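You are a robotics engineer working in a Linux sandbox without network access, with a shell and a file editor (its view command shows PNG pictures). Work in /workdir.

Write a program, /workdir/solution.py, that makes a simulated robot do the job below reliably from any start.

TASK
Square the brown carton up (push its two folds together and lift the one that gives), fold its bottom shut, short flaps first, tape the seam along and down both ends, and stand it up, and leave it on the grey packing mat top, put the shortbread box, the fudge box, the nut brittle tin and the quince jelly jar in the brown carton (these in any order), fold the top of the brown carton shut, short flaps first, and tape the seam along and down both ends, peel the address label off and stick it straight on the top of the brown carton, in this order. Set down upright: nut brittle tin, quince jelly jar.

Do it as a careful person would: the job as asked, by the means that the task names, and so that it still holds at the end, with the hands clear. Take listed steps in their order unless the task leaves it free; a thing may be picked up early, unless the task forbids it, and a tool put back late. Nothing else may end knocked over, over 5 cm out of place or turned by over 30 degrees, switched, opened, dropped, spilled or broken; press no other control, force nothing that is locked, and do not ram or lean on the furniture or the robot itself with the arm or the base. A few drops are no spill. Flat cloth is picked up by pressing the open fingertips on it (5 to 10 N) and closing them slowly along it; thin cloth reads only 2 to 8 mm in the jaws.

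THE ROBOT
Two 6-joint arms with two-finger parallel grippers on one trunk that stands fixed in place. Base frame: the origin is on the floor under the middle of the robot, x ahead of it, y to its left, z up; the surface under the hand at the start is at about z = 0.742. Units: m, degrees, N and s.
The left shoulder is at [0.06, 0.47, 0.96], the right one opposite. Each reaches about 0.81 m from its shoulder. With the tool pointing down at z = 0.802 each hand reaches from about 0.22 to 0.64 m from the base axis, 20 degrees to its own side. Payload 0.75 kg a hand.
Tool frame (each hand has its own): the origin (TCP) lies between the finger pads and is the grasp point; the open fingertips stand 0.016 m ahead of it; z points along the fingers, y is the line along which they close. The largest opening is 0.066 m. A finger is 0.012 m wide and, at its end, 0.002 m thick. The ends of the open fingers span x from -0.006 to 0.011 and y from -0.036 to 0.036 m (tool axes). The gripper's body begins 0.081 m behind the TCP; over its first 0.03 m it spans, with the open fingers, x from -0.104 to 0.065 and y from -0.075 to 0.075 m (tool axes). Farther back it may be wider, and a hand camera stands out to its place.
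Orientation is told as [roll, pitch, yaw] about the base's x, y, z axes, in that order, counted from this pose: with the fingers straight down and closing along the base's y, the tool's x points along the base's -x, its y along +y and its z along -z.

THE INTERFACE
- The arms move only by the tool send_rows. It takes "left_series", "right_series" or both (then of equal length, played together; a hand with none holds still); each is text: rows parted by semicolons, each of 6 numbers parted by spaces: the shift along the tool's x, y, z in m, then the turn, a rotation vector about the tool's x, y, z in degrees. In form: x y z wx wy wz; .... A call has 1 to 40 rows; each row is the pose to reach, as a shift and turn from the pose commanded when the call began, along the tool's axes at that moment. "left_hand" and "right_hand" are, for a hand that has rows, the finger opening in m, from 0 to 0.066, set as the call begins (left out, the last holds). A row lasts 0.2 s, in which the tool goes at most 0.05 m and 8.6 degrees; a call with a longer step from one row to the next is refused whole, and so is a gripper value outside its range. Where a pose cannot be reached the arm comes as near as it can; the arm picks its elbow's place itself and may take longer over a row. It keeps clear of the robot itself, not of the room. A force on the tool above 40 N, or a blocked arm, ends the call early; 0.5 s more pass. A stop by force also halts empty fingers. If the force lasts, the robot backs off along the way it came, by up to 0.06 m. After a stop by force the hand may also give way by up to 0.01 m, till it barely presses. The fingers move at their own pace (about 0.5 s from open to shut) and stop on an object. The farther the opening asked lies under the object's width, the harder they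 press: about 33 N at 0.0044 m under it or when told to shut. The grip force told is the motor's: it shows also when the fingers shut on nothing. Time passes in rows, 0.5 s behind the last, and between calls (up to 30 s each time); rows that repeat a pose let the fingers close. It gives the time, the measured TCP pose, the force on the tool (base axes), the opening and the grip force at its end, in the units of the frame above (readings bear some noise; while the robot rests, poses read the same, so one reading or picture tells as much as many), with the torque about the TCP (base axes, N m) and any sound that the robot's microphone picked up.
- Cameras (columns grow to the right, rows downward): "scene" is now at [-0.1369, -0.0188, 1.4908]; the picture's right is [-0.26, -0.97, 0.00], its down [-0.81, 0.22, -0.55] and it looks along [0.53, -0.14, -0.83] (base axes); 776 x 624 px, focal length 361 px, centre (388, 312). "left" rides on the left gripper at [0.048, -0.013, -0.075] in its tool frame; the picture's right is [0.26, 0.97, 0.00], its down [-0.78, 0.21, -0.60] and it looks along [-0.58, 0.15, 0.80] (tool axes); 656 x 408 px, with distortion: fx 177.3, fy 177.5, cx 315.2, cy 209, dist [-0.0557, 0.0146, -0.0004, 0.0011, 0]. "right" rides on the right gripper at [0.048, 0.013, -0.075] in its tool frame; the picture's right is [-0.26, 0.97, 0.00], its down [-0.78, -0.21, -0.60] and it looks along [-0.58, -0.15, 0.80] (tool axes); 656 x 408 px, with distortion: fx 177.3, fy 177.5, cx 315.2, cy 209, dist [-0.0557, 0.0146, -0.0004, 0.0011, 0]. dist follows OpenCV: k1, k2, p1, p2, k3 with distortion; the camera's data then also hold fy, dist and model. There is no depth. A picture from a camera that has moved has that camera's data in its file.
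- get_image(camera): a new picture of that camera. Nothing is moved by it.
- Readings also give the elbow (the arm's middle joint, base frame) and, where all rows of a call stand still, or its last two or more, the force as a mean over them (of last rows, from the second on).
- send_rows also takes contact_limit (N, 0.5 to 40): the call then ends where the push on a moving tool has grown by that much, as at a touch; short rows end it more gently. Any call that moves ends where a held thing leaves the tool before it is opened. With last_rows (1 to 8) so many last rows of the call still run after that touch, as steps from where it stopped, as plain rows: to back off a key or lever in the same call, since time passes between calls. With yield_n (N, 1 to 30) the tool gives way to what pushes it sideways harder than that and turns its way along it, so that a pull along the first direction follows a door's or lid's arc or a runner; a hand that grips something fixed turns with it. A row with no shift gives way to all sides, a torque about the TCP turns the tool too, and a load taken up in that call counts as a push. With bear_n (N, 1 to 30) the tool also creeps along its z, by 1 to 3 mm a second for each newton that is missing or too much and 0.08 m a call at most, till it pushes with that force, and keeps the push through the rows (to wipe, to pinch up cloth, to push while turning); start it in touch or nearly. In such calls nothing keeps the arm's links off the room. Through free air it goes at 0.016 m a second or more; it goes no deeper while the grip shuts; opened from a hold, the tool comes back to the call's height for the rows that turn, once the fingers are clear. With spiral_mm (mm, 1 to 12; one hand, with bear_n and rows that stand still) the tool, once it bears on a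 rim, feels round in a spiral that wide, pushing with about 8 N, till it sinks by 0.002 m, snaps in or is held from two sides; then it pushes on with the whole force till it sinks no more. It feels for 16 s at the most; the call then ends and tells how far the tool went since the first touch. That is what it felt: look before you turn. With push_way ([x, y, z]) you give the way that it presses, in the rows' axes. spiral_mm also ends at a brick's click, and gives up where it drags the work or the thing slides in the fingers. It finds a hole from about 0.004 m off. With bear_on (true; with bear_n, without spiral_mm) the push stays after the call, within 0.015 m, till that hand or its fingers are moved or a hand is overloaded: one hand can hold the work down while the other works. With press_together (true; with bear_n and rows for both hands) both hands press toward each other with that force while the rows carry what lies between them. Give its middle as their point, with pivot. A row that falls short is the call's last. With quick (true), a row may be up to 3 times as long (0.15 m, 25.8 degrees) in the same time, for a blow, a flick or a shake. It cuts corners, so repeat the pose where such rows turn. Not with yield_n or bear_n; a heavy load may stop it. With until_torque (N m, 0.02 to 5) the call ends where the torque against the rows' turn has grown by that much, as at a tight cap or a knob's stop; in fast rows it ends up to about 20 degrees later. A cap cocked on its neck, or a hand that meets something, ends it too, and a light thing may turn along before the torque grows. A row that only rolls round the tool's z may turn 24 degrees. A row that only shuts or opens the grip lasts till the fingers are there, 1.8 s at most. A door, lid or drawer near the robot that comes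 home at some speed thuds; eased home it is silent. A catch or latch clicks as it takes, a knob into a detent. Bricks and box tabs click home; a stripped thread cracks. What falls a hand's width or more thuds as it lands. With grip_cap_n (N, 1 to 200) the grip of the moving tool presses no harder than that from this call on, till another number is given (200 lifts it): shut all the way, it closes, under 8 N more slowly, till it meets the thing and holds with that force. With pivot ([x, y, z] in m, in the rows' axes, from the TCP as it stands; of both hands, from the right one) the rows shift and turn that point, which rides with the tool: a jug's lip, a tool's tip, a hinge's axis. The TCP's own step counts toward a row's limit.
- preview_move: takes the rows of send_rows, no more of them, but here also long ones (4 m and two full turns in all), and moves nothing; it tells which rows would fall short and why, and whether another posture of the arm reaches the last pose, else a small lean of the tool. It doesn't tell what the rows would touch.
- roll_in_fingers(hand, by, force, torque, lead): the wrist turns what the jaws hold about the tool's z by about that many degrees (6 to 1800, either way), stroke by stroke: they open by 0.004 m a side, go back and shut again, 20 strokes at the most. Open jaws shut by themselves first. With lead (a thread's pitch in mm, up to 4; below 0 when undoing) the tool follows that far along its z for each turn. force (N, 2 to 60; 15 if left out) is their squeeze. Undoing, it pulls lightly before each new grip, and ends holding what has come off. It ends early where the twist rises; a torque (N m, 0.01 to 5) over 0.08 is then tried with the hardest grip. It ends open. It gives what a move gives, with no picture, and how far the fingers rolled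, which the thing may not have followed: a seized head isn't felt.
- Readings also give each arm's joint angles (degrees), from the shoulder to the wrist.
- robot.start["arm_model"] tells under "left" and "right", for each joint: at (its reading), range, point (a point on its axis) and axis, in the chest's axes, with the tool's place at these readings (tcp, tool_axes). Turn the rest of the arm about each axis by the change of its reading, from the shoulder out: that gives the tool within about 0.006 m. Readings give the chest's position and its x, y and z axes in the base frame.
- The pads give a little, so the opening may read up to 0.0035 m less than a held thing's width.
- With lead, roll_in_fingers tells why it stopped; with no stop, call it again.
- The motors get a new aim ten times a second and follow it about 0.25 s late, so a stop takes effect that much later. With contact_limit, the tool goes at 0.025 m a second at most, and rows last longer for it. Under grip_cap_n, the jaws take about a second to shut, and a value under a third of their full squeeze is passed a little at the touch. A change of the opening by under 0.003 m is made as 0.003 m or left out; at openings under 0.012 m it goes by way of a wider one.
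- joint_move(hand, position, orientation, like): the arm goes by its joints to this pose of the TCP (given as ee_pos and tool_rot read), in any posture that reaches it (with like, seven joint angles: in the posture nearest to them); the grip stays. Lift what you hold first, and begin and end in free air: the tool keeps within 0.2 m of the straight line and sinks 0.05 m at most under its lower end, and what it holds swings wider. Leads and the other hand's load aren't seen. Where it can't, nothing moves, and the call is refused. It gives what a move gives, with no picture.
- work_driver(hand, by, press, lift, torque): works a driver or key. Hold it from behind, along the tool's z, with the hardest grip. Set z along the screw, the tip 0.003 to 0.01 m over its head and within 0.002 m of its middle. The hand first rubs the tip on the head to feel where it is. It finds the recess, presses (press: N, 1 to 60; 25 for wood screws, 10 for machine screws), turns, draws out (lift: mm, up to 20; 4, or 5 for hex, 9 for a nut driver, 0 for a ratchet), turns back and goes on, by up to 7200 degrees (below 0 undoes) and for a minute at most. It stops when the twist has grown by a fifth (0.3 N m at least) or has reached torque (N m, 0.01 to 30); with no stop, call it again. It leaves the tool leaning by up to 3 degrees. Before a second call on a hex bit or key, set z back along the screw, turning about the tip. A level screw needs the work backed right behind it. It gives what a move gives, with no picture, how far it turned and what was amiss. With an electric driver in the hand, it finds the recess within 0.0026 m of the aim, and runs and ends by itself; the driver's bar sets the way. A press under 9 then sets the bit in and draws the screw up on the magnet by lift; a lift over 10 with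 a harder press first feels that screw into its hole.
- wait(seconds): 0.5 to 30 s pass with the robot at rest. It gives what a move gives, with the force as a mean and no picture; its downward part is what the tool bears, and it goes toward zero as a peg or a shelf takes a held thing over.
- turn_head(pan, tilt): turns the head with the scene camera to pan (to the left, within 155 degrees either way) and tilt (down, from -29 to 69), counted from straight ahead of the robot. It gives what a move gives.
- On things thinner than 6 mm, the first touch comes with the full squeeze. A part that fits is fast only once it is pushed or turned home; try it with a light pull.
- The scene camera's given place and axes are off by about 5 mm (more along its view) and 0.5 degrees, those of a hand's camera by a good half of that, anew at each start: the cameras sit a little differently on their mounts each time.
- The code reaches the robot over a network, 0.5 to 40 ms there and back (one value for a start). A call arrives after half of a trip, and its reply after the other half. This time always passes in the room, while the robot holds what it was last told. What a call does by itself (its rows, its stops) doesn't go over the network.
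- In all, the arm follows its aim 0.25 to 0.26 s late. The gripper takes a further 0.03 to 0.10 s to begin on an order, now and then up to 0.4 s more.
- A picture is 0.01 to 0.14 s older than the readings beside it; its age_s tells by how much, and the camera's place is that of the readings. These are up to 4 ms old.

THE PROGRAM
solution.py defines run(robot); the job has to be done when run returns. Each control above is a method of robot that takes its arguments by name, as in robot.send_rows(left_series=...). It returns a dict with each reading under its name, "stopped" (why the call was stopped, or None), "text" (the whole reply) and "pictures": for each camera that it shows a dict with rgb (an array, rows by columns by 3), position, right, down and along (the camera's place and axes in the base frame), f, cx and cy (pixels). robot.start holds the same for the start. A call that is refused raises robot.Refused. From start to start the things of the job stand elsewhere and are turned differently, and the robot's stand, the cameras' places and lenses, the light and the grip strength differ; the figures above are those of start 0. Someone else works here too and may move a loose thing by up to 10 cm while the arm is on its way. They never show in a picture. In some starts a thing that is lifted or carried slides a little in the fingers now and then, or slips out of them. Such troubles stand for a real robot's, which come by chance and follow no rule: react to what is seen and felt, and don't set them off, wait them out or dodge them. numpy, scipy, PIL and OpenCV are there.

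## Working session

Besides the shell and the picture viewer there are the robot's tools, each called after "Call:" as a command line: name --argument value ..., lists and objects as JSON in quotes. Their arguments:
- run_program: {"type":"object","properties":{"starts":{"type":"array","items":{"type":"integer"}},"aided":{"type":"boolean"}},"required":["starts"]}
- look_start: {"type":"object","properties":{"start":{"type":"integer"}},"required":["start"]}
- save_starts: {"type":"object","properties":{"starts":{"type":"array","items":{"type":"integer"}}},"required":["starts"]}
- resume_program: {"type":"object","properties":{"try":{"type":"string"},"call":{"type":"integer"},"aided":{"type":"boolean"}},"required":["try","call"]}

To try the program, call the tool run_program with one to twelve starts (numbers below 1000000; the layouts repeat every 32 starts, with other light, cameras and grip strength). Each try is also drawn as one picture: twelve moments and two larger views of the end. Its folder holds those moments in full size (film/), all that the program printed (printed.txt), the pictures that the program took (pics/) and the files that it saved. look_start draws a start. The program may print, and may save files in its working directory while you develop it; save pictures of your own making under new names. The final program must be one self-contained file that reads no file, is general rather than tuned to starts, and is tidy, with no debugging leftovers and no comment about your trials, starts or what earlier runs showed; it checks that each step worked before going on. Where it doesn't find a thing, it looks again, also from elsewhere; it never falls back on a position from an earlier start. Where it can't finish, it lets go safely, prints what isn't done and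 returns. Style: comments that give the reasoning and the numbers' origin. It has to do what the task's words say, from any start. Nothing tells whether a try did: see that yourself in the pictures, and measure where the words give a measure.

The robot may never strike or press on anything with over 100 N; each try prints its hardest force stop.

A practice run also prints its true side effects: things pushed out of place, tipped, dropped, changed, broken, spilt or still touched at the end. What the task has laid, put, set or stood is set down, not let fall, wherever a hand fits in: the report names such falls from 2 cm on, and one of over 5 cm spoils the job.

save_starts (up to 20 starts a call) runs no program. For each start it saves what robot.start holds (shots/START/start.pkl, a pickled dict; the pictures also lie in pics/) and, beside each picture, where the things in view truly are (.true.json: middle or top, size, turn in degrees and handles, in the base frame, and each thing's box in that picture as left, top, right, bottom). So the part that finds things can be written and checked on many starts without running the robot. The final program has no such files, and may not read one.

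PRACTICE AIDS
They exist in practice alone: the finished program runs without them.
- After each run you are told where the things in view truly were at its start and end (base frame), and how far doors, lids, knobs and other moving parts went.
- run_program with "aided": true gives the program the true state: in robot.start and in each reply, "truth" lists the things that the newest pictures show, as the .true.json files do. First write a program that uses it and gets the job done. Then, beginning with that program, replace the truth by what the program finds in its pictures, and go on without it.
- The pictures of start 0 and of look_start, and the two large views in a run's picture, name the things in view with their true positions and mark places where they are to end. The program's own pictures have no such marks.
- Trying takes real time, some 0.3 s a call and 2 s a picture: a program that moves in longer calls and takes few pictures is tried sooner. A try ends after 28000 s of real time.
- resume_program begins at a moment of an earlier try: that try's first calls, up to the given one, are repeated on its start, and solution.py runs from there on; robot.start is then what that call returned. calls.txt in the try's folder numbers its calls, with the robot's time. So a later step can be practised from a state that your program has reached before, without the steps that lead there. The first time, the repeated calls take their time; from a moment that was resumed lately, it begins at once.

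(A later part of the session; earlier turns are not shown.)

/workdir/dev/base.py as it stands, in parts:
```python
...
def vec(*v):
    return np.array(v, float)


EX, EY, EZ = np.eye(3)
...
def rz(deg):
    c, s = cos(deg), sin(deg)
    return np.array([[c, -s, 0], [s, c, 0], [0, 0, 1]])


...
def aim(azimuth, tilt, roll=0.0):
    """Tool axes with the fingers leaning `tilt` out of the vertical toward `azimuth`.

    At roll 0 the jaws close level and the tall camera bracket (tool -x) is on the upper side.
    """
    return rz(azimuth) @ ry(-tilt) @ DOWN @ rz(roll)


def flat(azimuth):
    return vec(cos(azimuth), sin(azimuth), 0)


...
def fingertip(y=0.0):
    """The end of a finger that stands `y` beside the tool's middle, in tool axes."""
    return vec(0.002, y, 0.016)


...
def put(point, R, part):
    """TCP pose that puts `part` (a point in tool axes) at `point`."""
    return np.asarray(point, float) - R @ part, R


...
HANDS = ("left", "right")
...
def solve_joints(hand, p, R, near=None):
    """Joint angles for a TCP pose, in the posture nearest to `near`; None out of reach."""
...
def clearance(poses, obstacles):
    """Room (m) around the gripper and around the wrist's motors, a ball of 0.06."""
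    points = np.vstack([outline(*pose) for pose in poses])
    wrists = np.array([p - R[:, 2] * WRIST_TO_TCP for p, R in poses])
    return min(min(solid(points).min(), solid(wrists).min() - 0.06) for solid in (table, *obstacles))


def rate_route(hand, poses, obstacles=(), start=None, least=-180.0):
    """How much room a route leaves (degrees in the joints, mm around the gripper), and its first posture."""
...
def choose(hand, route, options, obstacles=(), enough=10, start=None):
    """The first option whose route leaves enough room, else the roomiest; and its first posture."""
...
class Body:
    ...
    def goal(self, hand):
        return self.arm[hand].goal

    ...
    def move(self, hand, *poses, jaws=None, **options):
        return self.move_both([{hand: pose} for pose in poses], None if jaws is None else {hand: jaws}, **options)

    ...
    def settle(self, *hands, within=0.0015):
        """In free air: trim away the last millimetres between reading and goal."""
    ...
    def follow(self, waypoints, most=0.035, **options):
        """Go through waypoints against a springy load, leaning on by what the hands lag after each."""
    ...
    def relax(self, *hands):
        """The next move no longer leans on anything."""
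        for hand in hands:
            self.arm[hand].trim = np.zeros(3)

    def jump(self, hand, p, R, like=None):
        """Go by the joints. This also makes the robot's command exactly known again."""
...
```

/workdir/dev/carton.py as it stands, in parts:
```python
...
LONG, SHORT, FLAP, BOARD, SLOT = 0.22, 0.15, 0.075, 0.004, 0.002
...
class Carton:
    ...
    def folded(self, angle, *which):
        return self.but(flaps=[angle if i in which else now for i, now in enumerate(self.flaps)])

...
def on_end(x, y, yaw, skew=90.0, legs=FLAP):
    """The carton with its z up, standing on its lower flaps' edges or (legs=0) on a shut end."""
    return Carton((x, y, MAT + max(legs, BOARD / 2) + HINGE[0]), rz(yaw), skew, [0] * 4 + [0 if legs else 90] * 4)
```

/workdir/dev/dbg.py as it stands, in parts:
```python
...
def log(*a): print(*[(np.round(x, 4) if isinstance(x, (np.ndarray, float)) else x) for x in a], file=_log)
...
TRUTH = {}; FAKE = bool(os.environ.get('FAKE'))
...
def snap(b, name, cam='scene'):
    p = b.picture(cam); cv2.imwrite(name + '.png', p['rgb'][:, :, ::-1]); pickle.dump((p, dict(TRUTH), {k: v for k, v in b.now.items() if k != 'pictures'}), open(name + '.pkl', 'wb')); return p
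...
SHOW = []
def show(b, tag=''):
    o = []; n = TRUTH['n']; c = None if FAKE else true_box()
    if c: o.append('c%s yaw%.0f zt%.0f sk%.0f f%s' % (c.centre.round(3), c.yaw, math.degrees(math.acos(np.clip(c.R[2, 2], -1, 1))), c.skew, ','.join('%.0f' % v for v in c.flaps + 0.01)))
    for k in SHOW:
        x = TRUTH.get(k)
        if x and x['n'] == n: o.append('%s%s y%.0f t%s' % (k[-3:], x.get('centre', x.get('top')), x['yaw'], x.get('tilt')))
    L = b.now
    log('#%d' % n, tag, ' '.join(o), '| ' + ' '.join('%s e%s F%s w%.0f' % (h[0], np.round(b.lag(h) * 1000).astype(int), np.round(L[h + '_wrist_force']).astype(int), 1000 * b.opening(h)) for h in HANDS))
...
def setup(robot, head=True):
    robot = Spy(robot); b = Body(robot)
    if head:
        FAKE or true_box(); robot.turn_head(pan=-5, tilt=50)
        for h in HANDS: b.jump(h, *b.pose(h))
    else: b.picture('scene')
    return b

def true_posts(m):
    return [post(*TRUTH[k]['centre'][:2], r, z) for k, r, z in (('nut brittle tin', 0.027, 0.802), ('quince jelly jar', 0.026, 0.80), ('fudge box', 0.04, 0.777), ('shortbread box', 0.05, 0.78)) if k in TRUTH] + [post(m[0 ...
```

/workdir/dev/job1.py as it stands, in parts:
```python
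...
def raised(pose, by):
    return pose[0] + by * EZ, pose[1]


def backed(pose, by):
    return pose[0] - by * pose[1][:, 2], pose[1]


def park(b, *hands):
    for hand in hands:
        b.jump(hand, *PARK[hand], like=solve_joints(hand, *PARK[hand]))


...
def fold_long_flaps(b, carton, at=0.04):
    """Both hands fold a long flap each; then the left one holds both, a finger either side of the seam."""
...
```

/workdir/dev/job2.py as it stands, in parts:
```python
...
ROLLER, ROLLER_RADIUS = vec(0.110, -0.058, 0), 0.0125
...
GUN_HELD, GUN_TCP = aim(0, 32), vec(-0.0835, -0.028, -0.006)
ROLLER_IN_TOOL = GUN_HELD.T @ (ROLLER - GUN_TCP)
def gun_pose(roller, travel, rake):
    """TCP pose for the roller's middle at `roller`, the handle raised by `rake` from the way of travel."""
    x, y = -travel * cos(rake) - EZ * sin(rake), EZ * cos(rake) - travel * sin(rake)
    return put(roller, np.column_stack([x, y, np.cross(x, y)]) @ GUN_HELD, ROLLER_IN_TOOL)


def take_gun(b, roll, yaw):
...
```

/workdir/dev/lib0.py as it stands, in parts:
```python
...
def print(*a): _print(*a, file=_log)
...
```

```bash
cd /workdir && cat dev/job2.py dev/e15.py dev/e11.py dev/fake.py; cat mk lg
```

```text
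# ---------------------------------------------------------------- the tape gun
# The gun's frame: origin in the roll's middle, x toward the roller, z along the roll's axle.

ROLLER, ROLLER_RADIUS = vec(0.110, -0.058, 0), 0.0125
GUN_GRIP = vec(-0.078, -0.027, -0.006)
# Lifted, the gun swings down between the pads till its tail rests on the gripper: 32 degrees.
GUN_HELD, GUN_TCP = aim(0, 32), vec(-0.0835, -0.028, -0.006)
ROLLER_IN_TOOL = GUN_HELD.T @ (ROLLER - GUN_TCP)


def gun_pose(roller, travel, rake):
    """TCP pose for the roller's middle at `roller`, the handle raised by `rake` from the way of travel."""
    x, y = -travel * cos(rake) - EZ * sin(rake), EZ * cos(rake) - travel * sin(rake)
    return put(roller, np.column_stack([x, y, np.cross(x, y)]) @ GUN_HELD, ROLLER_IN_TOOL)


def take_gun(b, roll, yaw):
    p, R = roll + rz(yaw) @ GUN_GRIP, aim(yaw, 0)
    b.jump("right", p + 0.15 * EZ, R, like=solve_joints("right", p, R))
    b.move("right", (p + 0.06 * EZ, R), jaws=0.045)
    b.settle("right")
    b.move("right", (p, R), step=0.015)
    b.grip("right", 0.0); show(b, 'grip')
    b.move("right", (p + 0.17 * EZ, R), step=0.015); b.shift("right", 0.1 * EZ); show(b, 'up')


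look = true_carton
def run(robot):
    b = setup(robot, False); m = (0.46, -0.16); posts = true_posts(m)
    park(b, *HANDS)
    try:
        c = look(b, on_end(0.428, -0.145, -26, 87).folded(100, 1, 3)); show(b, 'F')
        fold_long_flaps(b, c, 0.04)
        c = look(b, c); t = c.R[:, 0] * -np.sign(c.R[0, 0]); top = c.centre + 0.053 * EZ; RL = b.goal('left')[1]
        b.move('left', put(top + 0.07 * t + 0.004 * EZ, RL, fingertip()), step=0.008); show(b, 'astride')
        b.follow([{'left': put(top + 0.07 * t - 0.002 * EZ, RL, fingertip())}])
        b.relax('right'); b.move('right', raised(backed(b.goal('right'), 0.08), 0.03)); show(b, 'right off')
        b.follow([{'left': put(top + 0.07 * t - 0.002 * EZ, RL, fingertip())}] * 2)
        park(b, 'right'); snap(b, 'held'); SHOW[:] = ['red tape gun']
        g = TRUTH['red tape gun']; take_gun(b, vec(*g['centre']) + rz(g['yaw']) @ vec(0.0305, 0.009, 0), g['yaw'])
        c = look(b, c); t = c.R[:, 0] * -np.sign(c.R[0, 0]); top = c.centre + 0.053 * EZ
        def at(s, z, rake): return gun_pose(top + s * t + z * EZ, t, rake)
        e = 0.114 + ROLLER_RADIUS
        def tape(): return [at(-e - 0.04, 0.05, 125), at(-e - 0.03, -0.05, 125), at(-e, -0.05, 125), at(-e, 0, 125), at(-0.114, 0.012, 90), at(-0.08, 0.012, 60), at(0.114, 0.012, 40), at(e, 0, 15), at(e, -0.05, 10)]
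        _, q = choose('right', tape, [()], [c])
        b.jump('right', *tape()[0], like=q); b.move('right', tape()[1]); b.settle('right'); snap(b, 't0'); show(b, 'ready')
    except Stuck as e: log('STUCK', e)


look = true_carton
PIN_AT = 0.11
def run(robot):
    b = setup(robot); m = TRUTH['grey packing mat top']['top']
    park(b, *HANDS)
    if not FAKE: b.picture('scene')
    posts = [(*TRUTH[k]['centre'][:2], 0.04, 0.80) for k in ('nut brittle tin', 'fudge box')] + [(m[0] + 0.05, m[1] - 0.29, 0.055, 0.80)]
    try:
        c = lying(m[0], m[1], -90, 2)
        if FAKE:
            i = TRUTH['brown carton inside']; c = lying(*(vec(*i['top']) + rz(i['yaw']) @ vec(0.075, 0.045, 0))[:2], i['yaw'], 2)
        c = look(b, c); show(b, 'flat')
        c = drag_flat(b, c, lying(0.50, m[1] + 0.0, -100 if m[1] > -0.2 else -112, 2), posts); park(b, *HANDS); c = look(b, c); show(b, 'A')
        c = look(b, open_flat(b, c, posts)); show(b, 'B')
        c = carry_by_flap(b, c, 2, on_end(0.42, min(m[1] + 0.02, -0.08), -100, 50), posts, 0.03); park(b, 'right'); c = look(b, c); show(b, 'C')
        c = push_folds(b, c, 5); park(b, *HANDS); c = look(b, c); show(b, 'D')
        c = fold_short_flaps(b, c, 3); park(b, *HANDS); c = look(b, c); show(b, 'E'); snap(b, 'E')
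    except Stuck as e: log('STUCK', e)
"""dry run: python3 dev/fake.py START  (ideal arms, static world, table stops the fingertips)"""
import sys, os, json, pickle, runpy, glob, traceback
sys.path.insert(0, '/workdir/dev')
from base import *
N = int(sys.argv[1]); os.environ['FAKE'] = str(N); os.makedirs('/workdir/tmp/fake', exist_ok=True); os.chdir('/workdir/tmp/fake')
S = pickle.load(open(f'/workdir/shots/{N % 32}/start.pkl', 'rb'))
things = {}
for f in glob.glob(f'/workdir/shots/{N % 32}/pics/*.true.json'):
    for t in json.load(open(f))['things']: things[t['name']] = t
m = things['grey packing mat top']['top']
things.setdefault('red tape gun', dict(name='red tape gun', centre=[m[0] + 0.019, m[1] - 0.303, 0.769], yaw=5.0, tilt=0, handles=[[m[0] - 0.073, m[1] - 0.328, 0.769]]))
class Fake:
    class Refused(Exception): pass
    def __init__(s):
        s.start = dict(S, truth=list(things.values())); s.t = 0; s.n = 0
        s.cmd = {h: (vec(*S[h + '_ee_pos']), from_rpy(S[h + '_tool_rot'])) for h in HANDS}
        s.q = {h: np.delete(S[h + '_joint angles'], 2) for h in HANDS}; s.w = {h: 0.066 for h in HANDS}; s.way = {h: np.zeros(6) for h in HANDS}
    def reply(s):
        r = dict(S, stopped=None, text='', time_s=s.t, truth=list(things.values())); s.n += 1
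        for h in HANDS:
            q = s.q[h] + joint_lag(h, s.q[h], s.way[h]); p, R = links(h, q)[2:]
            low = min((p + R @ vec(0.002, y, 0.016))[2] for y in (-s.w[h] / 2 - .002, s.w[h] / 2 + .002)); p = p + EZ * max(0, 0.743 - low)
            r.update({h + '_ee_pos': list(p), h + '_tool_rot': list(to_rpy(R)), h + '_opening': s.w[h], h + '_joint angles': list(np.insert(q, 2, 0))})
        return r
    def send_rows(s, **k):
        for h in HANDS:
            if h + '_series' in k:
                p0, R0 = s.cmd[h]; rows = k[h + '_series'].split(';'); s.w[h] = k.get(h + '_hand', s.w[h])
                for row in rows:
                    v = vec(*map(float, row.split())); s.cmd[h] = (p0 + R0 @ v[:3], R0 @ turn(v[3:])); q = solve_joints(h, *s.cmd[h], s.q[h])
                    if np.abs(q - s.q[h]).max() > 25: print('FAST JOINT', s.n, h, s.q[h].round(), q.round())
                    s.way[h] = np.clip(s.way[h] + (q - s.q[h]) / 0.15, -1, 1); s.q[h] = q
        s.t += 0.2 * len(rows) + 0.5; return s.reply()
    def joint_move(s, hand, position, orientation, like):
        s.cmd[hand] = (vec(*position), from_rpy(orientation)); s.q[hand] = solve_joints(hand, *s.cmd[hand], np.delete(like, 2)); s.t += 2; s.way[hand] *= 0; return s.reply()
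    def get_image(s, camera): return dict(S, text='', stopped=None, truth=list(things.values()))
    def turn_head(s, **k): return s.reply()
    def wait(s, seconds): s.t += seconds; return s.reply()
F = Fake()
try: runpy.run_path('/workdir/solution.py')['run'](F); print('fake', N, 'ok: calls', F.n, 'time %.0f' % F.t)
except Exception: print('fake', N, 'calls', F.n, ''.join(l for l in traceback.format_exc().splitlines(True) if 'solution.py' not in l and '^^' not in l)[-900:])
#!/bin/bash
cd /workdir; f=""; for x in "$@"; do f="$f dev/$x.py"; done; cat dev/base.py dev/carton.py dev/dbg.py $f > solution.py; python3 -m py_compile solution.py
#!/bin/bash
# print the logs of the newest run (all its starts)
cd /workdir; n=$(ls runs | tail -1 | cut -d_ -f1); for r in runs/${n}_*; do echo "== $r"; tail -${1:-60} $r/log.txt | cut -c1-${2:-190}; done
```

```bash
cd /workdir && ls runs | tail -8 && ls runs/030_start4 && cat tmp/L.py && cat dev/e7.py dev/e8.py | head -120
```

```text
023_start4
024_start4
025_start4
026_start4
027_start4
028_start4
029_start4
030_start4
calls.txt
cr.pkl
cr.png
film
film.png
log.txt
pics
printed.txt
solution.py
import os,sys,numpy as np
os.environ['FAKE']=os.environ.get('FAKE','3'); os.makedirs('/workdir/tmp/fake',exist_ok=True); os.chdir('/workdir/tmp/fake')
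exec(open('/workdir/solution.py').read()); os.chdir('/workdir')
def square(b, X, yL):
    w = 0.06
    RL, sL = edgewise(0, 45, -1); RR, sR = edgewise(50, 45, 1)
    OL = vec(0.002, sL * (w / 2 + 0.002), 0.016); OR = vec(0.002, sR * (w / 2 + 0.002), 0.016)
    e = X - 0.126; y1 = yL - 0.12; xr = X - 0.045; yr = yL - 0.37
    b.jump('right', *put([xr, yr, 0.90], RR, OR), like=vec(16,-3,131,-115,-26,2)); b.jump('left', *put([e, y1 + 0.05, 0.90], RL, OL))
    b.move_both([{'left': put([e - 0.018, y1, 0.752], RL, OL), 'right': put([xr, yr - 0.018, 0.752], RR, OR)}], {'left': w, 'right': w})
    b.touch('left', -EZ, 0.035); zl = b.where('left', OL)[2]; b.touch('right', -EZ, 0.035); zr = b.where('right', OR)[2]; log('z', zl, zr)
    b.move_both([{'left': put([e - 0.018, y1, zl + 0.010], RL, OL), 'right': put([xr, yr - 0.018, zr + 0.003], RR, OR)}]); show(b, 'hover')
    x0 = TRUTH['brown carton front bottom flap']['centre'][0]; b.shift('left', 0.012 * EX)
    for i in range(14):
        b.shift('left', 0.003 * EX)
        if TRUTH['brown carton front bottom flap']['centre'][0] > x0 + 0.0015: break
    b.touch('left', -EZ, 0.02); b.shift('left', -0.018 * EZ); show(b, 'pin'); log(b.where('left', OL))
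    b.move('right', put([xr, yr + 0.012, zr + 0.004], RR, OR), step=0.005); show(b, 'under'); f = b.where('right', OR); log(f)
    snap(b, 'r1', 'right')
    def arc(th, out=0.0):
        R = edgewise(50 + min(th, 60) / 3, 45 + min(th, 40) / 2, 1)[0]
        return put([f[0], f[1] + 0.003 + 0.15 * (1 - cos(th)) - out, zr + 0.15 * sin(th) - 0.01 * sin(th)], R, OR)
    for th in (5, 10, 20, 30, 45, 60):
        b.move('right', arc(th), step=0.006); show(b, 'th%d' % th)
        if th > 15 and TRUTH['brown carton left wall']['now'] < 5: snap(b, 's60'); return
    snap(b, 's60')
    b.move('right', arc(50), arc(40), step=0.008); show(b, 'back40')
    b.move('right', arc(30), step=0.008); show(b, 'back30')
    b.move('right', arc(45), arc(60), arc(75), arc(90), step=0.008); show(b, 'th90')
    b.move('right', arc(105), step=0.008); show(b, 'th105'); snap(b, 's105')
    b.move('right', arc(90), step=0.008); show(b, 'back90')
    b.move('right', arc(75), step=0.008); show(b, 'back75')
    b.move('right', arc(70, 0.04), step=0.008); show(b, 'off'); b.wait(5); show(b, 'wait'); snap(b, 's2')

def gunR(t, phi):
    x = -t * cos(phi) - EZ * sin(phi); y = EZ * cos(phi) - t * sin(phi); return np.stack([x, y, np.cross(x, y)], 1)

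def gun(b, X, yL):
    b.move_both([{'right': ([0.36, -0.40, 0.98], aim(5, 0)), 'left': ([X, yL - 0.1, 0.9], aim(-90, 45))}], {'right': 0.045, 'left': 0.06})
    g = dict(centre=[0.479, -0.413, 0.769], yaw=5); G = rz(g['yaw']); roll = vec(*g['centre']) + G @ vec(0.0305, 0.009, 0)
    tcp = roll + G @ vec(-0.078, -0.027, -0.006); R = aim(g['yaw'], 0)
    Rg = aim(0, 32); part = Rg.T @ (vec(0.11, -0.058, 0) - vec(-0.0835, -0.028, -0.006))
    b.move_both([{'right': (tcp - 0.06 * R[:, 2], R), 'left': ([X, yL - 0.1, 0.775], None)}]); b.settle('right')
    b.touch('left', -EZ, 0.04); b.shift('left', -0.012 * EZ)
    b.move('right', (tcp, R), step=0.015)
    b.grip('right', 0.0); show(b, 'grip')
    b.move('right', (tcp + 0.17 * EZ, R), step=0.015); show(b, 'up'); snap(b, 'g2', 'right')
    def at(x, z, phi): return put([x - 0.06, yL - 0.31, z], gunR(-EX, phi) @ Rg, part)
    b.move('right', (vec(0.45, -0.33, 1.02), aim(-10, 0))); b.move('right', at(X + 0.14, 0.86, 50), at(X + 0.08, 0.79, 50)); b.settle('right'); show(b, 'use'); snap(b, 'g3')
    for k, (phi, deep, x0, x1) in enumerate(((50, 0.018, 0.10, 0.02), (15, 0.008, 0.12, 0.05), (95, 0.008, 0.10, 0.02), (50, 0.008, 0.02, 0.10))):
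        b.move('right', at(X + x0, 0.80, phi), at(X + x0, 0.765, phi)); b.move('right', at(X + x0, 0.755 - deep, phi), step=0.005); b.wait(2); show(b, 'press')
        b.move('right', at(X + x1, 0.755 - deep, phi), step=0.006); show(b, 'roll %.4f' % b.opening('right'))
        b.move('right', at(X + x1, 0.80, phi), step=0.01); show(b, 'up'); snap(b, 'h%d' % k)

def run(robot):
    s = start_no()
    b = setup(robot); m = TRUTH['grey packing mat top']['top']
    if s == 3: square(b, m[0], m[1] + 0.185)
    else: SHOW[:] = ['red tape gun']; gun(b, m[0], m[1] + 0.185)
def square(b, X, yL, tl):
    w = 0.06
    RL, sL = edgewise(0, tl, -1); RR, sR = edgewise(50, 45, 1)
    OL = vec(0.002, sL * 0.002, 0.016); OR = vec(0.002, sR * (w / 2 + 0.002), 0.016)
    e = X - 0.126; y1 = yL - 0.12; xr = X - 0.045; yr = yL - 0.37
    b.jump('right', *put([xr, yr, 0.90], RR, OR), like=vec(16,-3,131,-115,-26,2)); b.jump('left', *put([e, y1 + 0.05, 0.90], RL, OL))
    b.move_both([{'left': put([e - 0.018, y1, 0.752], RL, OL), 'right': put([xr, yr - 0.018, 0.752], RR, OR)}], {'left': 0.0, 'right': w})
    b.touch('left', -EZ, 0.035); zl = b.where('left', OL)[2]; b.touch('right', -EZ, 0.035); zr = b.where('right', OR)[2]; log('z', zl, zr)
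    b.move_both([{'left': put([e - 0.018, y1, zl + 0.008], RL, OL), 'right': put([xr, yr - 0.018, zr + 0.003], RR, OR)}]); show(b, 'hover')
    x0 = TRUTH['brown carton front bottom flap']['centre'][0]; b.shift('left', 0.012 * EX)
    for i in range(14):
        b.shift('left', 0.003 * EX)
        if TRUTH['brown carton front bottom flap']['centre'][0] > x0 + 0.0015: break
    b.shift('left', vec(0.004, 0, -0.02), step=0.005); show(b, 'pin'); log(b.where('left', OL))
    b.move('right', put([xr, yr + 0.006, zr + 0.004], RR, OR), step=0.005); show(b, 'under'); f = b.where('right', OR); log(f)
    def arc(th, out=0.0):
        R = edgewise(50 + min(th, 60) / 3, 45 + min(th, 40) / 2, 1)[0]
        return put([f[0], f[1] + 0.003 + 0.15 * (1 - cos(th)) - out, zr + 0.15 * sin(th) - 0.01 * sin(th)], R, OR)
    for th in (10, 20, 30, 45, 60):
        if th == 45:
            p, R = b.goal('left'); b.move('left', put(p + R @ OL, edgewise(0, max(tl, 42), -1)[0], OL), swing=3); show(b, 'lean')
        b.move('right', arc(th), step=0.006); show(b, 'th%d' % th)
        if th > 15 and TRUTH['brown carton left wall']['now'] < 5: snap(b, 's60'); return
    snap(b, 's60')
    b.move('right', arc(50), arc(40), step=0.008); show(b, 'back40')
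    b.move('right', arc(30), step=0.008); show(b, 'back30')
    b.move('right', arc(45), arc(60), arc(75), arc(90), step=0.008); show(b, 'th90')
    b.move('right', arc(105), step=0.008); show(b, 'th105'); snap(b, 's105')
    b.move('right', arc(90), step=0.008); show(b, 'back90')
    b.move('right', arc(75), step=0.008); show(b, 'back75')
    b.move('right', arc(70, 0.04), step=0.008); show(b, 'off'); b.wait(5); show(b, 'wait'); snap(b, 's2')


def run(robot):
    s = start_no()
    b = setup(robot); m = TRUTH['grey packing mat top']['top']
    square(b, m[0], m[1] + 0.185, {3: 25, 35: 35, 67: 45}[s])
```

View /workdir/start0/pics/000_scene.png

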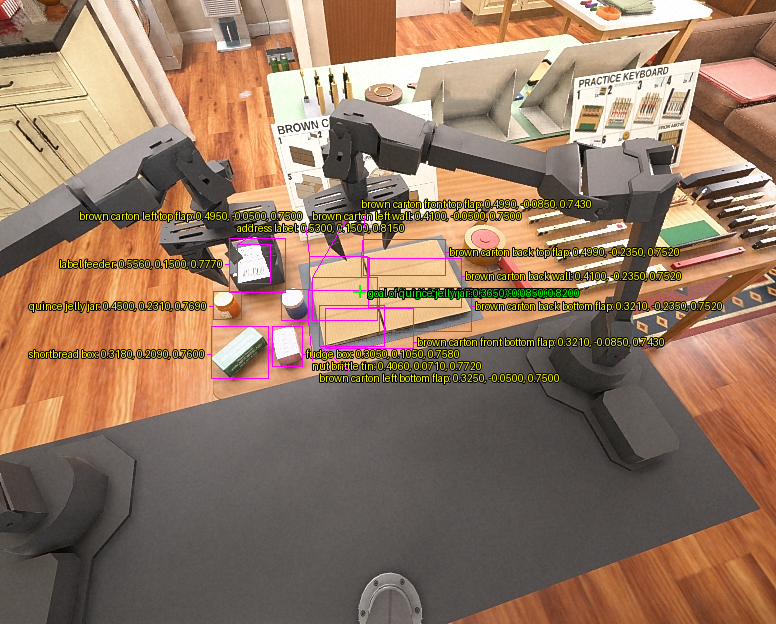

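```bash
cd /workdir && ls tmp | head -60; for r in runs/00[1-9]* runs/01[0-2]*; do echo $r $(ls $r | grep png | tr '\n' ' '); done
```

```text
L.py
an1.py
an2.py
an3.py
an4.py
fake
gun1.py
k1.py
k2.py
lay.png
lay.py
log.txt
m.png
mont.py
tile.py
runs/003_start1 film.png
runs/004_start1 film.png
runs/005_start14 film.png
runs/006_start14 a0.png a15.png a55.png a95.png a99.png film.png
runs/007_start14 a15.png a95.png a99.png film.png
runs/008_start14 a1.png a2.png a3.png film.png
runs/009_start3 a1.png b16.png b45.png c.png film.png
runs/010_start14 film.png
runs/010_start26 film.png
runs/010_start3 film.png
runs/011_start3 a1.png b16.png b45.png c.png film.png
runs/012_start3 a1.png film.png
```

```bash
cd /workdir && cat tmp/tile.py; ls runs/00[1-8]*/pics | head -70; for r in runs/01[3-9]*; do echo $r $(ls $r | grep png | tr '\n' ' '); done
```

```text
import sys,cv2,numpy as np
# usage: tile.py cols scale files...
cols=int(sys.argv[1]); sc=float(sys.argv[2]); ims=[]
for f in sys.argv[3:]:
    crop=None
    if '@' in f: f,c=f.split('@'); crop=list(map(int,c.split(',')))
    im=cv2.imread(f)
    if crop: im=im[crop[1]:crop[3],crop[0]:crop[2]]
    im=cv2.resize(im,None,fx=sc,fy=sc,interpolation=cv2.INTER_CUBIC if sc>1 else cv2.INTER_AREA)
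    cv2.putText(im,f.split('/')[-1][:-4],(3,14),0,0.5,(0,255,255),1); ims.append(im)
H=max(i.shape[0] for i in ims); W=max(i.shape[1] for i in ims)
ims=[cv2.copyMakeBorder(i,0,H-i.shape[0],0,W-i.shape[1],0) for i in ims]
while len(ims)%cols: ims.append(np.zeros_like(ims[0]))
cv2.imwrite('/workdir/tmp/m.png',np.vstack([np.hstack(ims[i:i+cols]) for i in range(0,len(ims),cols)]))
runs/003_start1/pics:
000_left.json
000_left.png
000_right.json
000_right.png
000_scene.json
000_scene.png
002_right.json
002_right.png
004_right.json
004_right.png

runs/004_start1/pics:
000_left.json
000_left.png
000_right.json
000_right.png
000_scene.json
000_scene.png
002_right.json
002_right.png
004_right.json
004_right.png
006_right.json
006_right.png
009_right.json
009_right.png
011_right.json
011_right.png
014_right.json
014_right.png
018_left.json
018_left.png
020_scene.json
020_scene.png

runs/005_start14/pics:
000_left.json
000_left.png
000_right.json
000_right.png
000_scene.json
000_scene.png
004_scene.json
004_scene.png
005_left.json
005_left.png
006_right.json
006_right.png
008_scene.json
008_scene.png
009_right.json
009_right.png

runs/006_start14/pics:
000_left.json
000_left.png
000_right.json
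000_right.png
000_scene.json
000_scene.png
003_scene.json
003_scene.png
012_scene.json
012_scene.png
016_scene.json
016_scene.png
020_scene.json
020_scene.png
025_scene.json
runs/013_start26 film.png g0.png g1.png g2.png g3.png g4.png g5.png g6.png g7.png
runs/013_start3 film.png l0.png l1.png r0.png r1.png s15.png s30.png
runs/014_start26 film.png g0.png g00.png g1.png g2.png g3.png g3l.png g3r.png g4.png g4l.png g5.png g5l.png g6.png g6l.png
runs/014_start3 film.png l0.png l1.png r0.png r1.png s15.png s30.png
runs/014_start58 film.png g0.png g00.png
runs/015_start26 film.png g0.png g00.png g1.png g2.png g3.png g3l.png g3r.png g4.png g4l.png g5.png g5l.png g6.png g6l.png
runs/015_start3 film.png l0.png l1.png r0.png r1.png s15.png s30.png
runs/015_start58 film.png g0.png g00.png g1.png g2.png g3.png g3l.png g3r.png g4.png g4l.png g5.png g5l.png g6.png g6l.png
runs/016_start26 film.png g2.png g3.png g4.png g4l.png g5.png g5l.png g6.png g6l.png
runs/016_start3 film.png r1.png s105.png s2.png s60.png
runs/017_start26 film.png g2.png g3.png h0.png h1.png h2.png h3.png
runs/017_start3 film.png r1.png s60.png
runs/018_start3 film.png s60.png
runs/018_start35 film.png s60.png
runs/018_start67 film.png s60.png
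runs/019_start3 film.png
runs/019_start35 film.png s105.png s2.png s60.png
runs/019_start67 film.png s60.png
```

```bash
cd /workdir && python3 tmp/tile.py 2 1 runs/004_start1/pics/004_right.png runs/004_start1/pics/006_right.png runs/004_start1/pics/011_right.png runs/004_start1/pics/014_right.png runs/015_start26/g3l.png runs/016_start26/g5l.png
```

```text
(no output)
```

View /workdir/tmp/m.png

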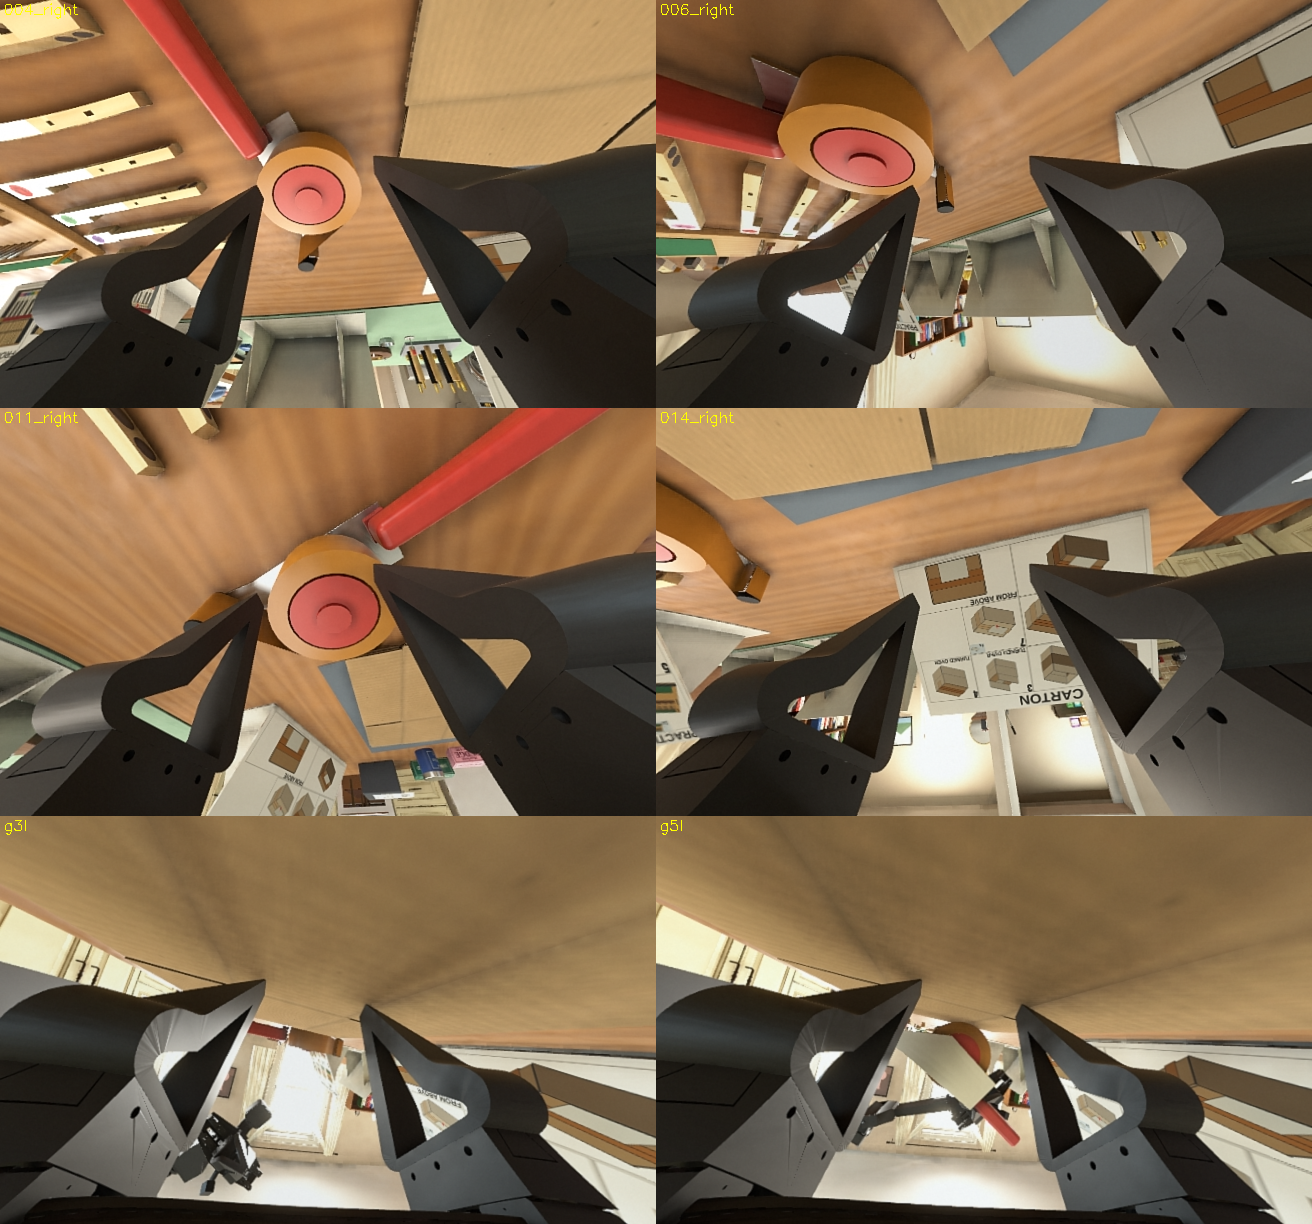

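```bash
cd /workdir && cat > dev/e15.py <<'EOF'


look = true_carton
def news():
    n = TRUTH['n']
    for k, x in TRUTH.items():
        if k != 'n' and x['n'] == n and ('tape' in k): log('   ', k, {a: v for a, v in x.items() if a not in ('name', 'box', 'n')})
def run(robot):
    b = setup(robot, False); m = (0.46, -0.16); posts = true_posts(m)
    park(b, *HANDS)
    try:
        c = look(b, on_end(0.428, -0.145, -26, 87).folded(100, 1, 3)); show(b, 'F')
        fold_long_flaps(b, c, 0.04)
        c = look(b, c); t = c.R[:, 0] * -np.sign(c.R[0, 0]); top = c.centre + 0.053 * EZ; RL = b.goal('left')[1]
        b.move('left', put(top + 0.07 * t + 0.004 * EZ, RL, fingertip()), step=0.008); show(b, 'astride')
        b.follow([{'left': put(top + 0.07 * t - 0.002 * EZ, RL, fingertip())}])
        b.relax('right'); b.move('right', raised(backed(b.goal('right'), 0.08), 0.03)); show(b, 'right off')
        b.follow([{'left': put(top + 0.07 * t - 0.002 * EZ, RL, fingertip())}] * 2)
        park(b, 'right'); snap(b, 'held'); SHOW[:] = ['red tape gun']; news()
        g = TRUTH['red tape gun']; take_gun(b, vec(*g['centre']) + rz(g['yaw']) @ vec(0.0305, 0.009, 0), g['yaw'])
        c = look(b, c); t = c.R[:, 0] * -np.sign(c.R[0, 0]); top = c.centre + 0.053 * EZ
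        def at(s, z, rake): return gun_pose(top + s * t + z * EZ, t, rake)
        e = 0.114 + ROLLER_RADIUS
        def tape(): return [at(-e - 0.03, 0.06, 100), at(-e - 0.025, -0.045, 105), at(-e, -0.045, 105), at(-e, 0, 105), at(-0.114, 0.012, 90), at(-0.08, 0.012, 60), at(0.114, 0.012, 40), at(e, 0, 15), at(e, -0.05, 10)]
        _, q = choose('right', tape, [()], [c.folded(90, 0, 1, 2, 3)])
        b.jump('right', *tape()[0], like=q); b.move('right', tape()[1]); b.settle('right'); snap(b, 't0'); snap(b, 't0r', 'right'); snap(b, 't0l', 'left'); show(b, 'ready'); news()
    except Stuck as e: log('STUCK', e)
EOF
./mk job1 job2 e15 && python3 dev/fake.py 4 && cut -c1-170 tmp/fake/log.txt | grep -v follow
```

```text
fake 4 ok: calls 25 time 34
#3 F  | l e[-1  0 -5] F[0 1 0] w66 r e[-1  0 -5] F[0 0 1] w66
l hold_both_flaps room 16 (50, 180) [ 42  28  69  34  42 134]
r fold_a_long_flap room 16 (0, 55, 180) [ 23 -22 135  61  38  98]
#6 beside  | l e[0 0 0] F[0 1 0] w66 r e[0 0 0] F[0 0 1] w0
#16 astride  | l e[0 0 0] F[0 1 0] w66 r e[ 0  0 -2] F[0 0 1] w0
#18 right off  | l e[0 0 0] F[0 1 0] w66 r e[0 0 0] F[0 0 1] w0
    red tape gun {'centre': [0.47900000000000004, -0.46299999999999997, 0.769], 'yaw': 5.0, 'tilt': 0, 'handles': [[0.387, -0.488, 0.769]]}
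#26 grip gun[0.47900000000000004, -0.46299999999999997, 0.769] y5 t0 | l e[ 0 -1  1] F[0 1 0] w66 r e[0 0 0] F[0 0 1] w0
#28 up gun[0.47900000000000004, -0.46299999999999997, 0.769] y5 t0 | l e[ 0 -1  1] F[0 1 0] w66 r e[0 0 0] F[0 0 1] w0
r tape room -79 () [  8  41  25  50  81 137]
STUCK the right hand has no way to tape
```

```bash
cd /workdir && cat > tmp/k3.py <<'EOF'
exec(open('tmp/L.py').read())
import sys
def tab(cx, cy, th, legs, route, verbose=False):
    c = on_end(cx, cy, th, 90, legs).folded(90, 0, 1, 2, 3); t = flat(th); top = c.centre + 0.053 * EZ
    poses = [gun_pose(top + s * t + z * EZ, t, r) for s, z, r in route]
    if verbose:
        q = None
        for k, p in zip(route, poses):
            q = solve_joints('right', *p, q); print(k, None if q is None else q.round(), round(1000 * clearance([p], [c])), p[0].round(3))
    return rate_route('right', poses, [c])[0]
e = 0.1265
route = [(-e - 0.02, 0.05, 95), (-e - 0.02, -0.045, 95), (-e, -0.045, 95), (-e, 0, 95), (-0.114, 0.012, 85), (-0.05, 0.012, 65), (0.03, 0.012, 50), (0.114, 0.012, 40), (e, 0, 35), (e, -0.05, 35), (e, -0.05, 65)]
tab(0.428, -0.145, 154, FLAP, route, True)
for legs in (FLAP, 0):
  for th in (120, 135, 150, 165, 180, 195, 210):
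    print(legs, th, ' | '.join(' '.join('%4.0f' % tab(x, y, th, legs, route) for x in (0.38, 0.43, 0.48, 0.53)) for y in (-0.05, -0.15, -0.25)))
EOF
python3 tmp/k3.py
```

```text
(-0.1465, 0.05, 95) [ 11.  28.  48.  49.  71. 127.] 224 [ 0.604 -0.224  1.16 ]
(-0.1465, -0.045, 95) [ 11.  27.  69.  56.  59. 110.] 140 [ 0.604 -0.224  1.065]
(-0.1265, -0.045, 95) [ 12.  23.  75.  57.  56. 109.] 133 [ 0.586 -0.216  1.065]
(-0.1265, 0, 95) [ 12.  23.  67.  53.  61. 116.] 173 [ 0.586 -0.216  1.11 ]
(-0.114, 0.012, 85) [ 17.  12.  79.  49.  51. 112.] 181 [ 0.545 -0.195  1.127]
(-0.05, 0.012, 65) [ 38.  -7. 106.  26.  22. 121.] 169 [ 0.427 -0.138  1.12 ]
(0.03, 0.012, 50) [ 66. -11. 117. -68.  24. 212.] 151 [ 0.313 -0.082  1.1  ]
(0.114, 0.012, 40) [ 89.  -3. 116. -83.  47. 228.] 181 [ 0.212 -0.033  1.079]
(0.1265, 0, 35) [ 94.   2. 116. -88.  53. 233.] 180 [ 0.19  -0.022  1.056]
(0.1265, -0.05, 35) [ 94.   7. 121. -96.  53. 245.] 130 [ 0.19  -0.022  1.006]
(0.1265, -0.05, 65) [ 71.  -9. 121. -67.  21. 227.] 136 [ 0.268 -0.06   1.058]
0.075 120 -180 -180 -180 -180 |  -78  -74  -69  -63 |  -84  -80  -75  -71
0.075 135  -69  -64  -58  -52 |  -78  -74  -70  -67 |  -82  -80  -79  -77
0.075 150  -70  -68 -180 -180 |  -79  -79  -79 -180 |  -83  -84  -86 -180
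0.075 165  -78 -180 -180 -180 |  -84 -180 -180 -180 |  -82 -180 -180 -180
0.075 180 -180 -180 -180 -180 | -180 -180 -180 -180 | -180 -180 -180 -180
0.075 195 -180 -180 -180 -180 | -180 -180 -180 -180 | -180 -180 -180 -180
0.075 210 -180 -180 -180 -180 | -180 -180 -180 -180 | -180 -180 -180 -180
0 120 -180 -180 -180 -180 |  -90  -88  -83  -77 |  -94  -96  -94  -89
0 135  -83  -79  -74  -67 |  -95  -93  -90  -85 | -102 -101  -36  -45
0 150  -89  -87  -85 -180 | -101  -27  -36 -180 |  -15    6  -51 -180
0 165  -50 -180 -180 -180 |  -29  -51 -180 -180 |  -48  -87 -180 -180
0 180 -180 -180 -180 -180 |  -77 -180 -180 -180 |  -20 -180 -180 -180
0 195 -180 -180 -180 -180 | -180 -180 -180 -180 | -180 -180 -180 -180
0 210 -180 -180 -180 -180 | -180 -180 -180 -180 | -180 -180 -180 -180
```

```bash
cd /workdir && cat > tmp/k4.py <<'EOF'
exec(open('tmp/k3.py').read().split('route = ')[0])
def prof(a, m, z, cut): return [(-e - 0.015, 0.03, a), (-e - 0.015, -0.045, a), (-e, -0.045, a), (-e, 0, a), (-0.114, 0.012, a - 5), (-0.04, 0.012, m), (0.114, 0.012, m), (e, 0, z), (e, -0.05, z), (e, -0.05, cut)]
for P in ((95, 50, 35, 65), (85, 60, 50, 70)):
 print(P)
 for legs in (FLAP, 0):
  for th in (75, 90, 105, 120, 135, 165, 175, 185):
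    print(legs, '%3d' % th, ' | '.join(' '.join('%4.0f' % tab(x, y, th, legs, prof(*P)) for x in (0.36, 0.41, 0.46, 0.51)) for y in (-0.10, -0.15, -0.2, -0.25, -0.3)).replace('-180', '   .'))
EOF
python3 tmp/k4.py
```

```text
(95, 50, 35, 65)
0.075  75    .    .    .    . |    .    .    .    . |    .    .    .    . |    .    .    .    . |    .    .    .    .
0.075  90    .    .    .    . |    .    .    .    . |    .    .    .    . |    .    .    .    . |  -86  -84  -79    .
0.075 105    .    .    .    . |    .    .    .    . |  -82  -78    .    . |  -86  -82  -78  -72 |  -86  -84  -80  -75
0.075 120    .    .    .    . |  -79  -76  -71  -65 |  -83  -79  -75  -69 |  -85  -81  -77  -73 |  -86  -82  -79  -76
0.075 135  -76  -71  -67  -62 |  -79  -75  -72  -68 |  -81  -78  -76  -74 |  -83  -81  -79  -78 |  -84  -82  -81  -81
0.075 165  -81  -84    .    . |  -84  -86    .    . |  -84  -86    .    . |  -83  -82    .    . |  -80  -75    .    .
0.075 175  -86    .    .    . |  -85    .    .    . |  -82    .    .    . |  -75 -102    .    . |  -71  -67    .    .
0.075 185    .    .    .    . |    .    .    .    . | -109    .    .    . |  -58    .    .    . | -152    .    .    .
0  75    .    .    .    . |    .    .    .    . |    .    .    .    . |    .    .    .    . |    .    .    .    .
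0  90    .    .    .    . |    .    .    .    . |    .    .    .    . |   -1    .    .    . |  -85  -88  -89  -85
0 105    .    .    .    . |    .    .    .    . |  -46  -90  -86    . |  -89  -92  -91  -86 |  -92  -95  -95  -90
0 120  -86  -83    .    . |  -92  -89  -85  -80 |  -95  -94  -91  -86 |  -97  -98  -95  -91 |  -99  -44  -36  -96
0 135  -91  -88  -84  -79 |  -96  -94  -91  -87 | -100  -37  -97  -39 |  -47  -21   18   22 |  -17   18  -51  -27
0 165  -28  -97    .    . |  -45  -95  -82    . | -106  -97  -77    . |   10  -57  -45    . | -109  -31  -55    .
0 175  -93  -76    .    . |  -98  -75    .    . |  -48  -49    .    . | -110  -60    .    . | -142    .    .    .
0 185  -70    .    .    . |  -51    .    .    . |  -63    .    .    . |  -36  -53    .    . |  -37  -13    .    .
(85, 60, 50, 70)
0.075  75    .    .    .    . |    .    .    .    . |    .    .    .    . |    .    .    .    . |   18   14    .    .
0.075  90    .    .    .    . |    .    .    .    . |    .    .    .    . |   20   19   14    . |    3    1   -0   -1
0.075 105    .    .    .    . |   14    .    .    . |    6   -0   -6  -10 |  -82  -83  -80  -75 |  -83  -85  -82  -77
0.075 120   -1  -10  -69  -62 |  -83  -78  -73  -67 |  -85  -81  -76  -70 |  -86  -82  -77  -73 |  -86  -82  -79  -75
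0.075 135  -77  -72  -67  -61 |  -80  -75  -71  -67 |  -81  -78  -75  -72 |  -82  -79  -77  -75 |  -83  -80  -79  -77
0.075 165  -78  -78  -79    . |  -78  -78 -125    . |  -75  -74 -146    . |  -69  -63 -105    . |  -60  -53   -6    .
0.075 175  -78  -83    .    . |  -73 -126    .    . |  -62 -107    .    . |  -46  -24    .    . |  -69   11   13    .
0.075 185 -107    .    .    . | -104    .    .    . |  -34   15    .    . |    4   12    .    . |    3   12    .    .
0  75    .    .    .    . |    .    .    .    . |    .    .    .    . |    6    .    .    . |   15   16    .    .
0  90    .    .    .    . |    .    .    .    . |   12    .    .    . |   16   12    9    6 |    8   -7  -16  -16
0 105    .    .    .    . |   12    8    4    . |   -1  -16  -27  -12 |  -89    .  -39  -89 |  -89  -91  -92  -92
0 120  -16  -22  -82  -76 |    .  -90  -88  -83 |  -91  -92  -93  -88 |  -92  -95  -97  -93 |  -94  -98 -101  -98
0 135  -92  -91  -86  -79 |  -95  -96  -93  -87 |  -98 -100  -98  -95 | -100  -50  -19  -40 |  -42  -24  -34  -17
0 165  -10  -32    .    . |  -11  -22  -44  -58 | -125  -56  -54  -35 | -101 -141  -61  -21 | -103 -100  -31   -3
0 175  -36  -50  -41    . |  -50  -57  -35    . | -132  -63  -13    . |  -90  -66    1    . |  -88   -2    3    .
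0 185  -58  -21    .    . |  -64  -10    .    . |  -50    5    .    . |   -4    0    7    . |   -4   -0    7    .
```

```bash
cd /workdir && cat > tmp/k5.py <<'EOF'
exec(open('tmp/k3.py').read().split('route = ')[0])
def prof(a, m, z, cut): return [(-e - 0.015, 0.03, a), (-e - 0.015, -0.045, a), (-e, -0.045, a), (-e, 0, a), (-0.114, 0.012, a - 5), (-0.04, 0.012, m), (0.114, 0.012, m), (e, 0, z), (e, -0.05, z), (e, -0.05, cut)]
P = (92, 50, 40, 65)
for al, roll in ((0, 180), (32, 180), (72, 180)):
 GUN_HELD = aim(0, al, roll); ROLLER_IN_TOOL = GUN_HELD.T @ (ROLLER - GUN_TCP)
 print(al, roll)
 for legs in (FLAP, 0):
  for th in (90, 110, 130, 150, 170, 190):
    print(legs, '%3d' % th, ' | '.join(' '.join('%4.0f' % tab(x, y, th, legs, prof(*P)) for x in (0.36, 0.41, 0.46, 0.51)) for y in (-0.05, -0.12, -0.2, -0.28)).replace('-180', '   .'))
EOF
python3 tmp/k5.py
```

```text
0 180
0.075  90    .    .    .    . |    .    .    .    . |   13   19   17   11 |    8   11   14   14
0.075 110    6    .    .    . |   18   16   14   13 |    4    5    7    9 |   -9    0    6    9
0.075 130    9    9   10    9 |    7    9   11   11 |    4    8   10   12 |   -5    6   11   14
0.075 150   11   12   13   14 |   10   13   15   16 |   13   16   18   19 |   -5    5   13   19
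0.075 170   18   18   12    . |   17   19   17    . |    5    7   13    . |   -7   -3    4    .
0.075 190   17    .    .    . |    8    .    .    . |   -1    7    .    . |  -23  -13    .    .
0  90    .    .    .    . |    .    .    .    . |    6   14   11    5 |   -0    9   17   17
0 110    1   -2    .    . |   19   18   16   13 |   13   15   15   16 |    9   13   15   16
0 130   16   16   16   15 |   15   16   16   16 |   14   16   17   17 |   12   15   17   17
0 150   17   17   17   16 |   17   17   18   17 |   16   18   19   18 |    2    7   11   17
0 170   18   18   12    . |   18   19   17    . |    2    5   11    6 |  -13   -6    2    6
0 190   14    .    .    . |    6    7    .    . |   -4    5    .    . |   -7   -3    .    .
32 180
0.075  90    .    .    .    . |    .    .    .    . |    .    .    .    . |   14   14   13    .
0.075 110    .    .    .    . |    .    .    .    . |    4    1    1    4 |   -8   -4   -2   -1
0.075 130    5    6    9    . |   -2    2    2    6 |   -9   -7   -5   -6 |  -15  -19  -16  -17
0.075 150   -1   -3   -1    . |  -14   -9  -20    . |  -19  -36  -30   -8 |  -31  -14  -12  -50
0.075 170  -25    .    .    . |  -17  -42    .    . |  -16  -56    .    . |  -30  -55    .    .
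0.075 190    .    .    .    . |    .    .    .    . |  -34    .    .    . |  -47    .    .    .
0  90    .    .    .    . |    .    .    .    . |    .    .    .    . |   -3  -37  -54    .
0 110    .    .    .    . |    .    .    .    . |  -40  -25  -23  -22 |  -43  -42  -31  -28
0 130  -13  -18  -10   -0 |  -41  -26  -25  -20 |  -54  -47  -46  -44 |  -50  -11    9    6
0 150  -37  -44  -42  -31 |  -28   -8  -55    8 |   16   -9  -24  -58 |   13  -42  -22  -11
0 170  -14  -48    .    . |  -43  -15    .    . |  -44  -52  -31    . |  -44  -51  -51    .
0 190    .    .    .    . |  -50    .    .    . |  -66    .    .    . |  -49   -7    .    .
72 180
0.075  90    .    .    .    . |    .    .    .    . |    .    .    .    . |    .    .    .    .
0.075 110    .    .    .    . |    .    .    .    . |    .    .    .    . |   -7    .    .    .
0.075 130    .    .    .    . |    .    .    .    . |    5    9    .    . |   15   19   11    .
0.075 150    .    .    .    . |    .    .    .    . |   20    .    .    . |   18    .    .    .
0.075 170    .    .    .    . |    .    .    .    . |    .    .    .    . |    .    .    .    .
0.075 190    .    .    .    . |    .    .    .    . |    .    .    .    . |    .    .    .    .
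0  90    .    .    .    . |    .    .    .    . |    .    .    .    . |    .    .    .    .
0 110    .    .    .    . |    .    .    .    . |    .    .    .    . |    5    6    .    .
0 130    .    .    .    . |    .    .    .    . |   15   18   21    . |   17   18   19   11
0 150   16    .    .    . |   21   13    .    . |   17   18    .    . |   13   14    .    .
0 170    .    .    .    . |    .    .    .    . |   11    .    .    . |    7    .    .    .
0 190    .    .    .    . |    .    .    .    . |    .    .    .    . |    0    .    .    .
```

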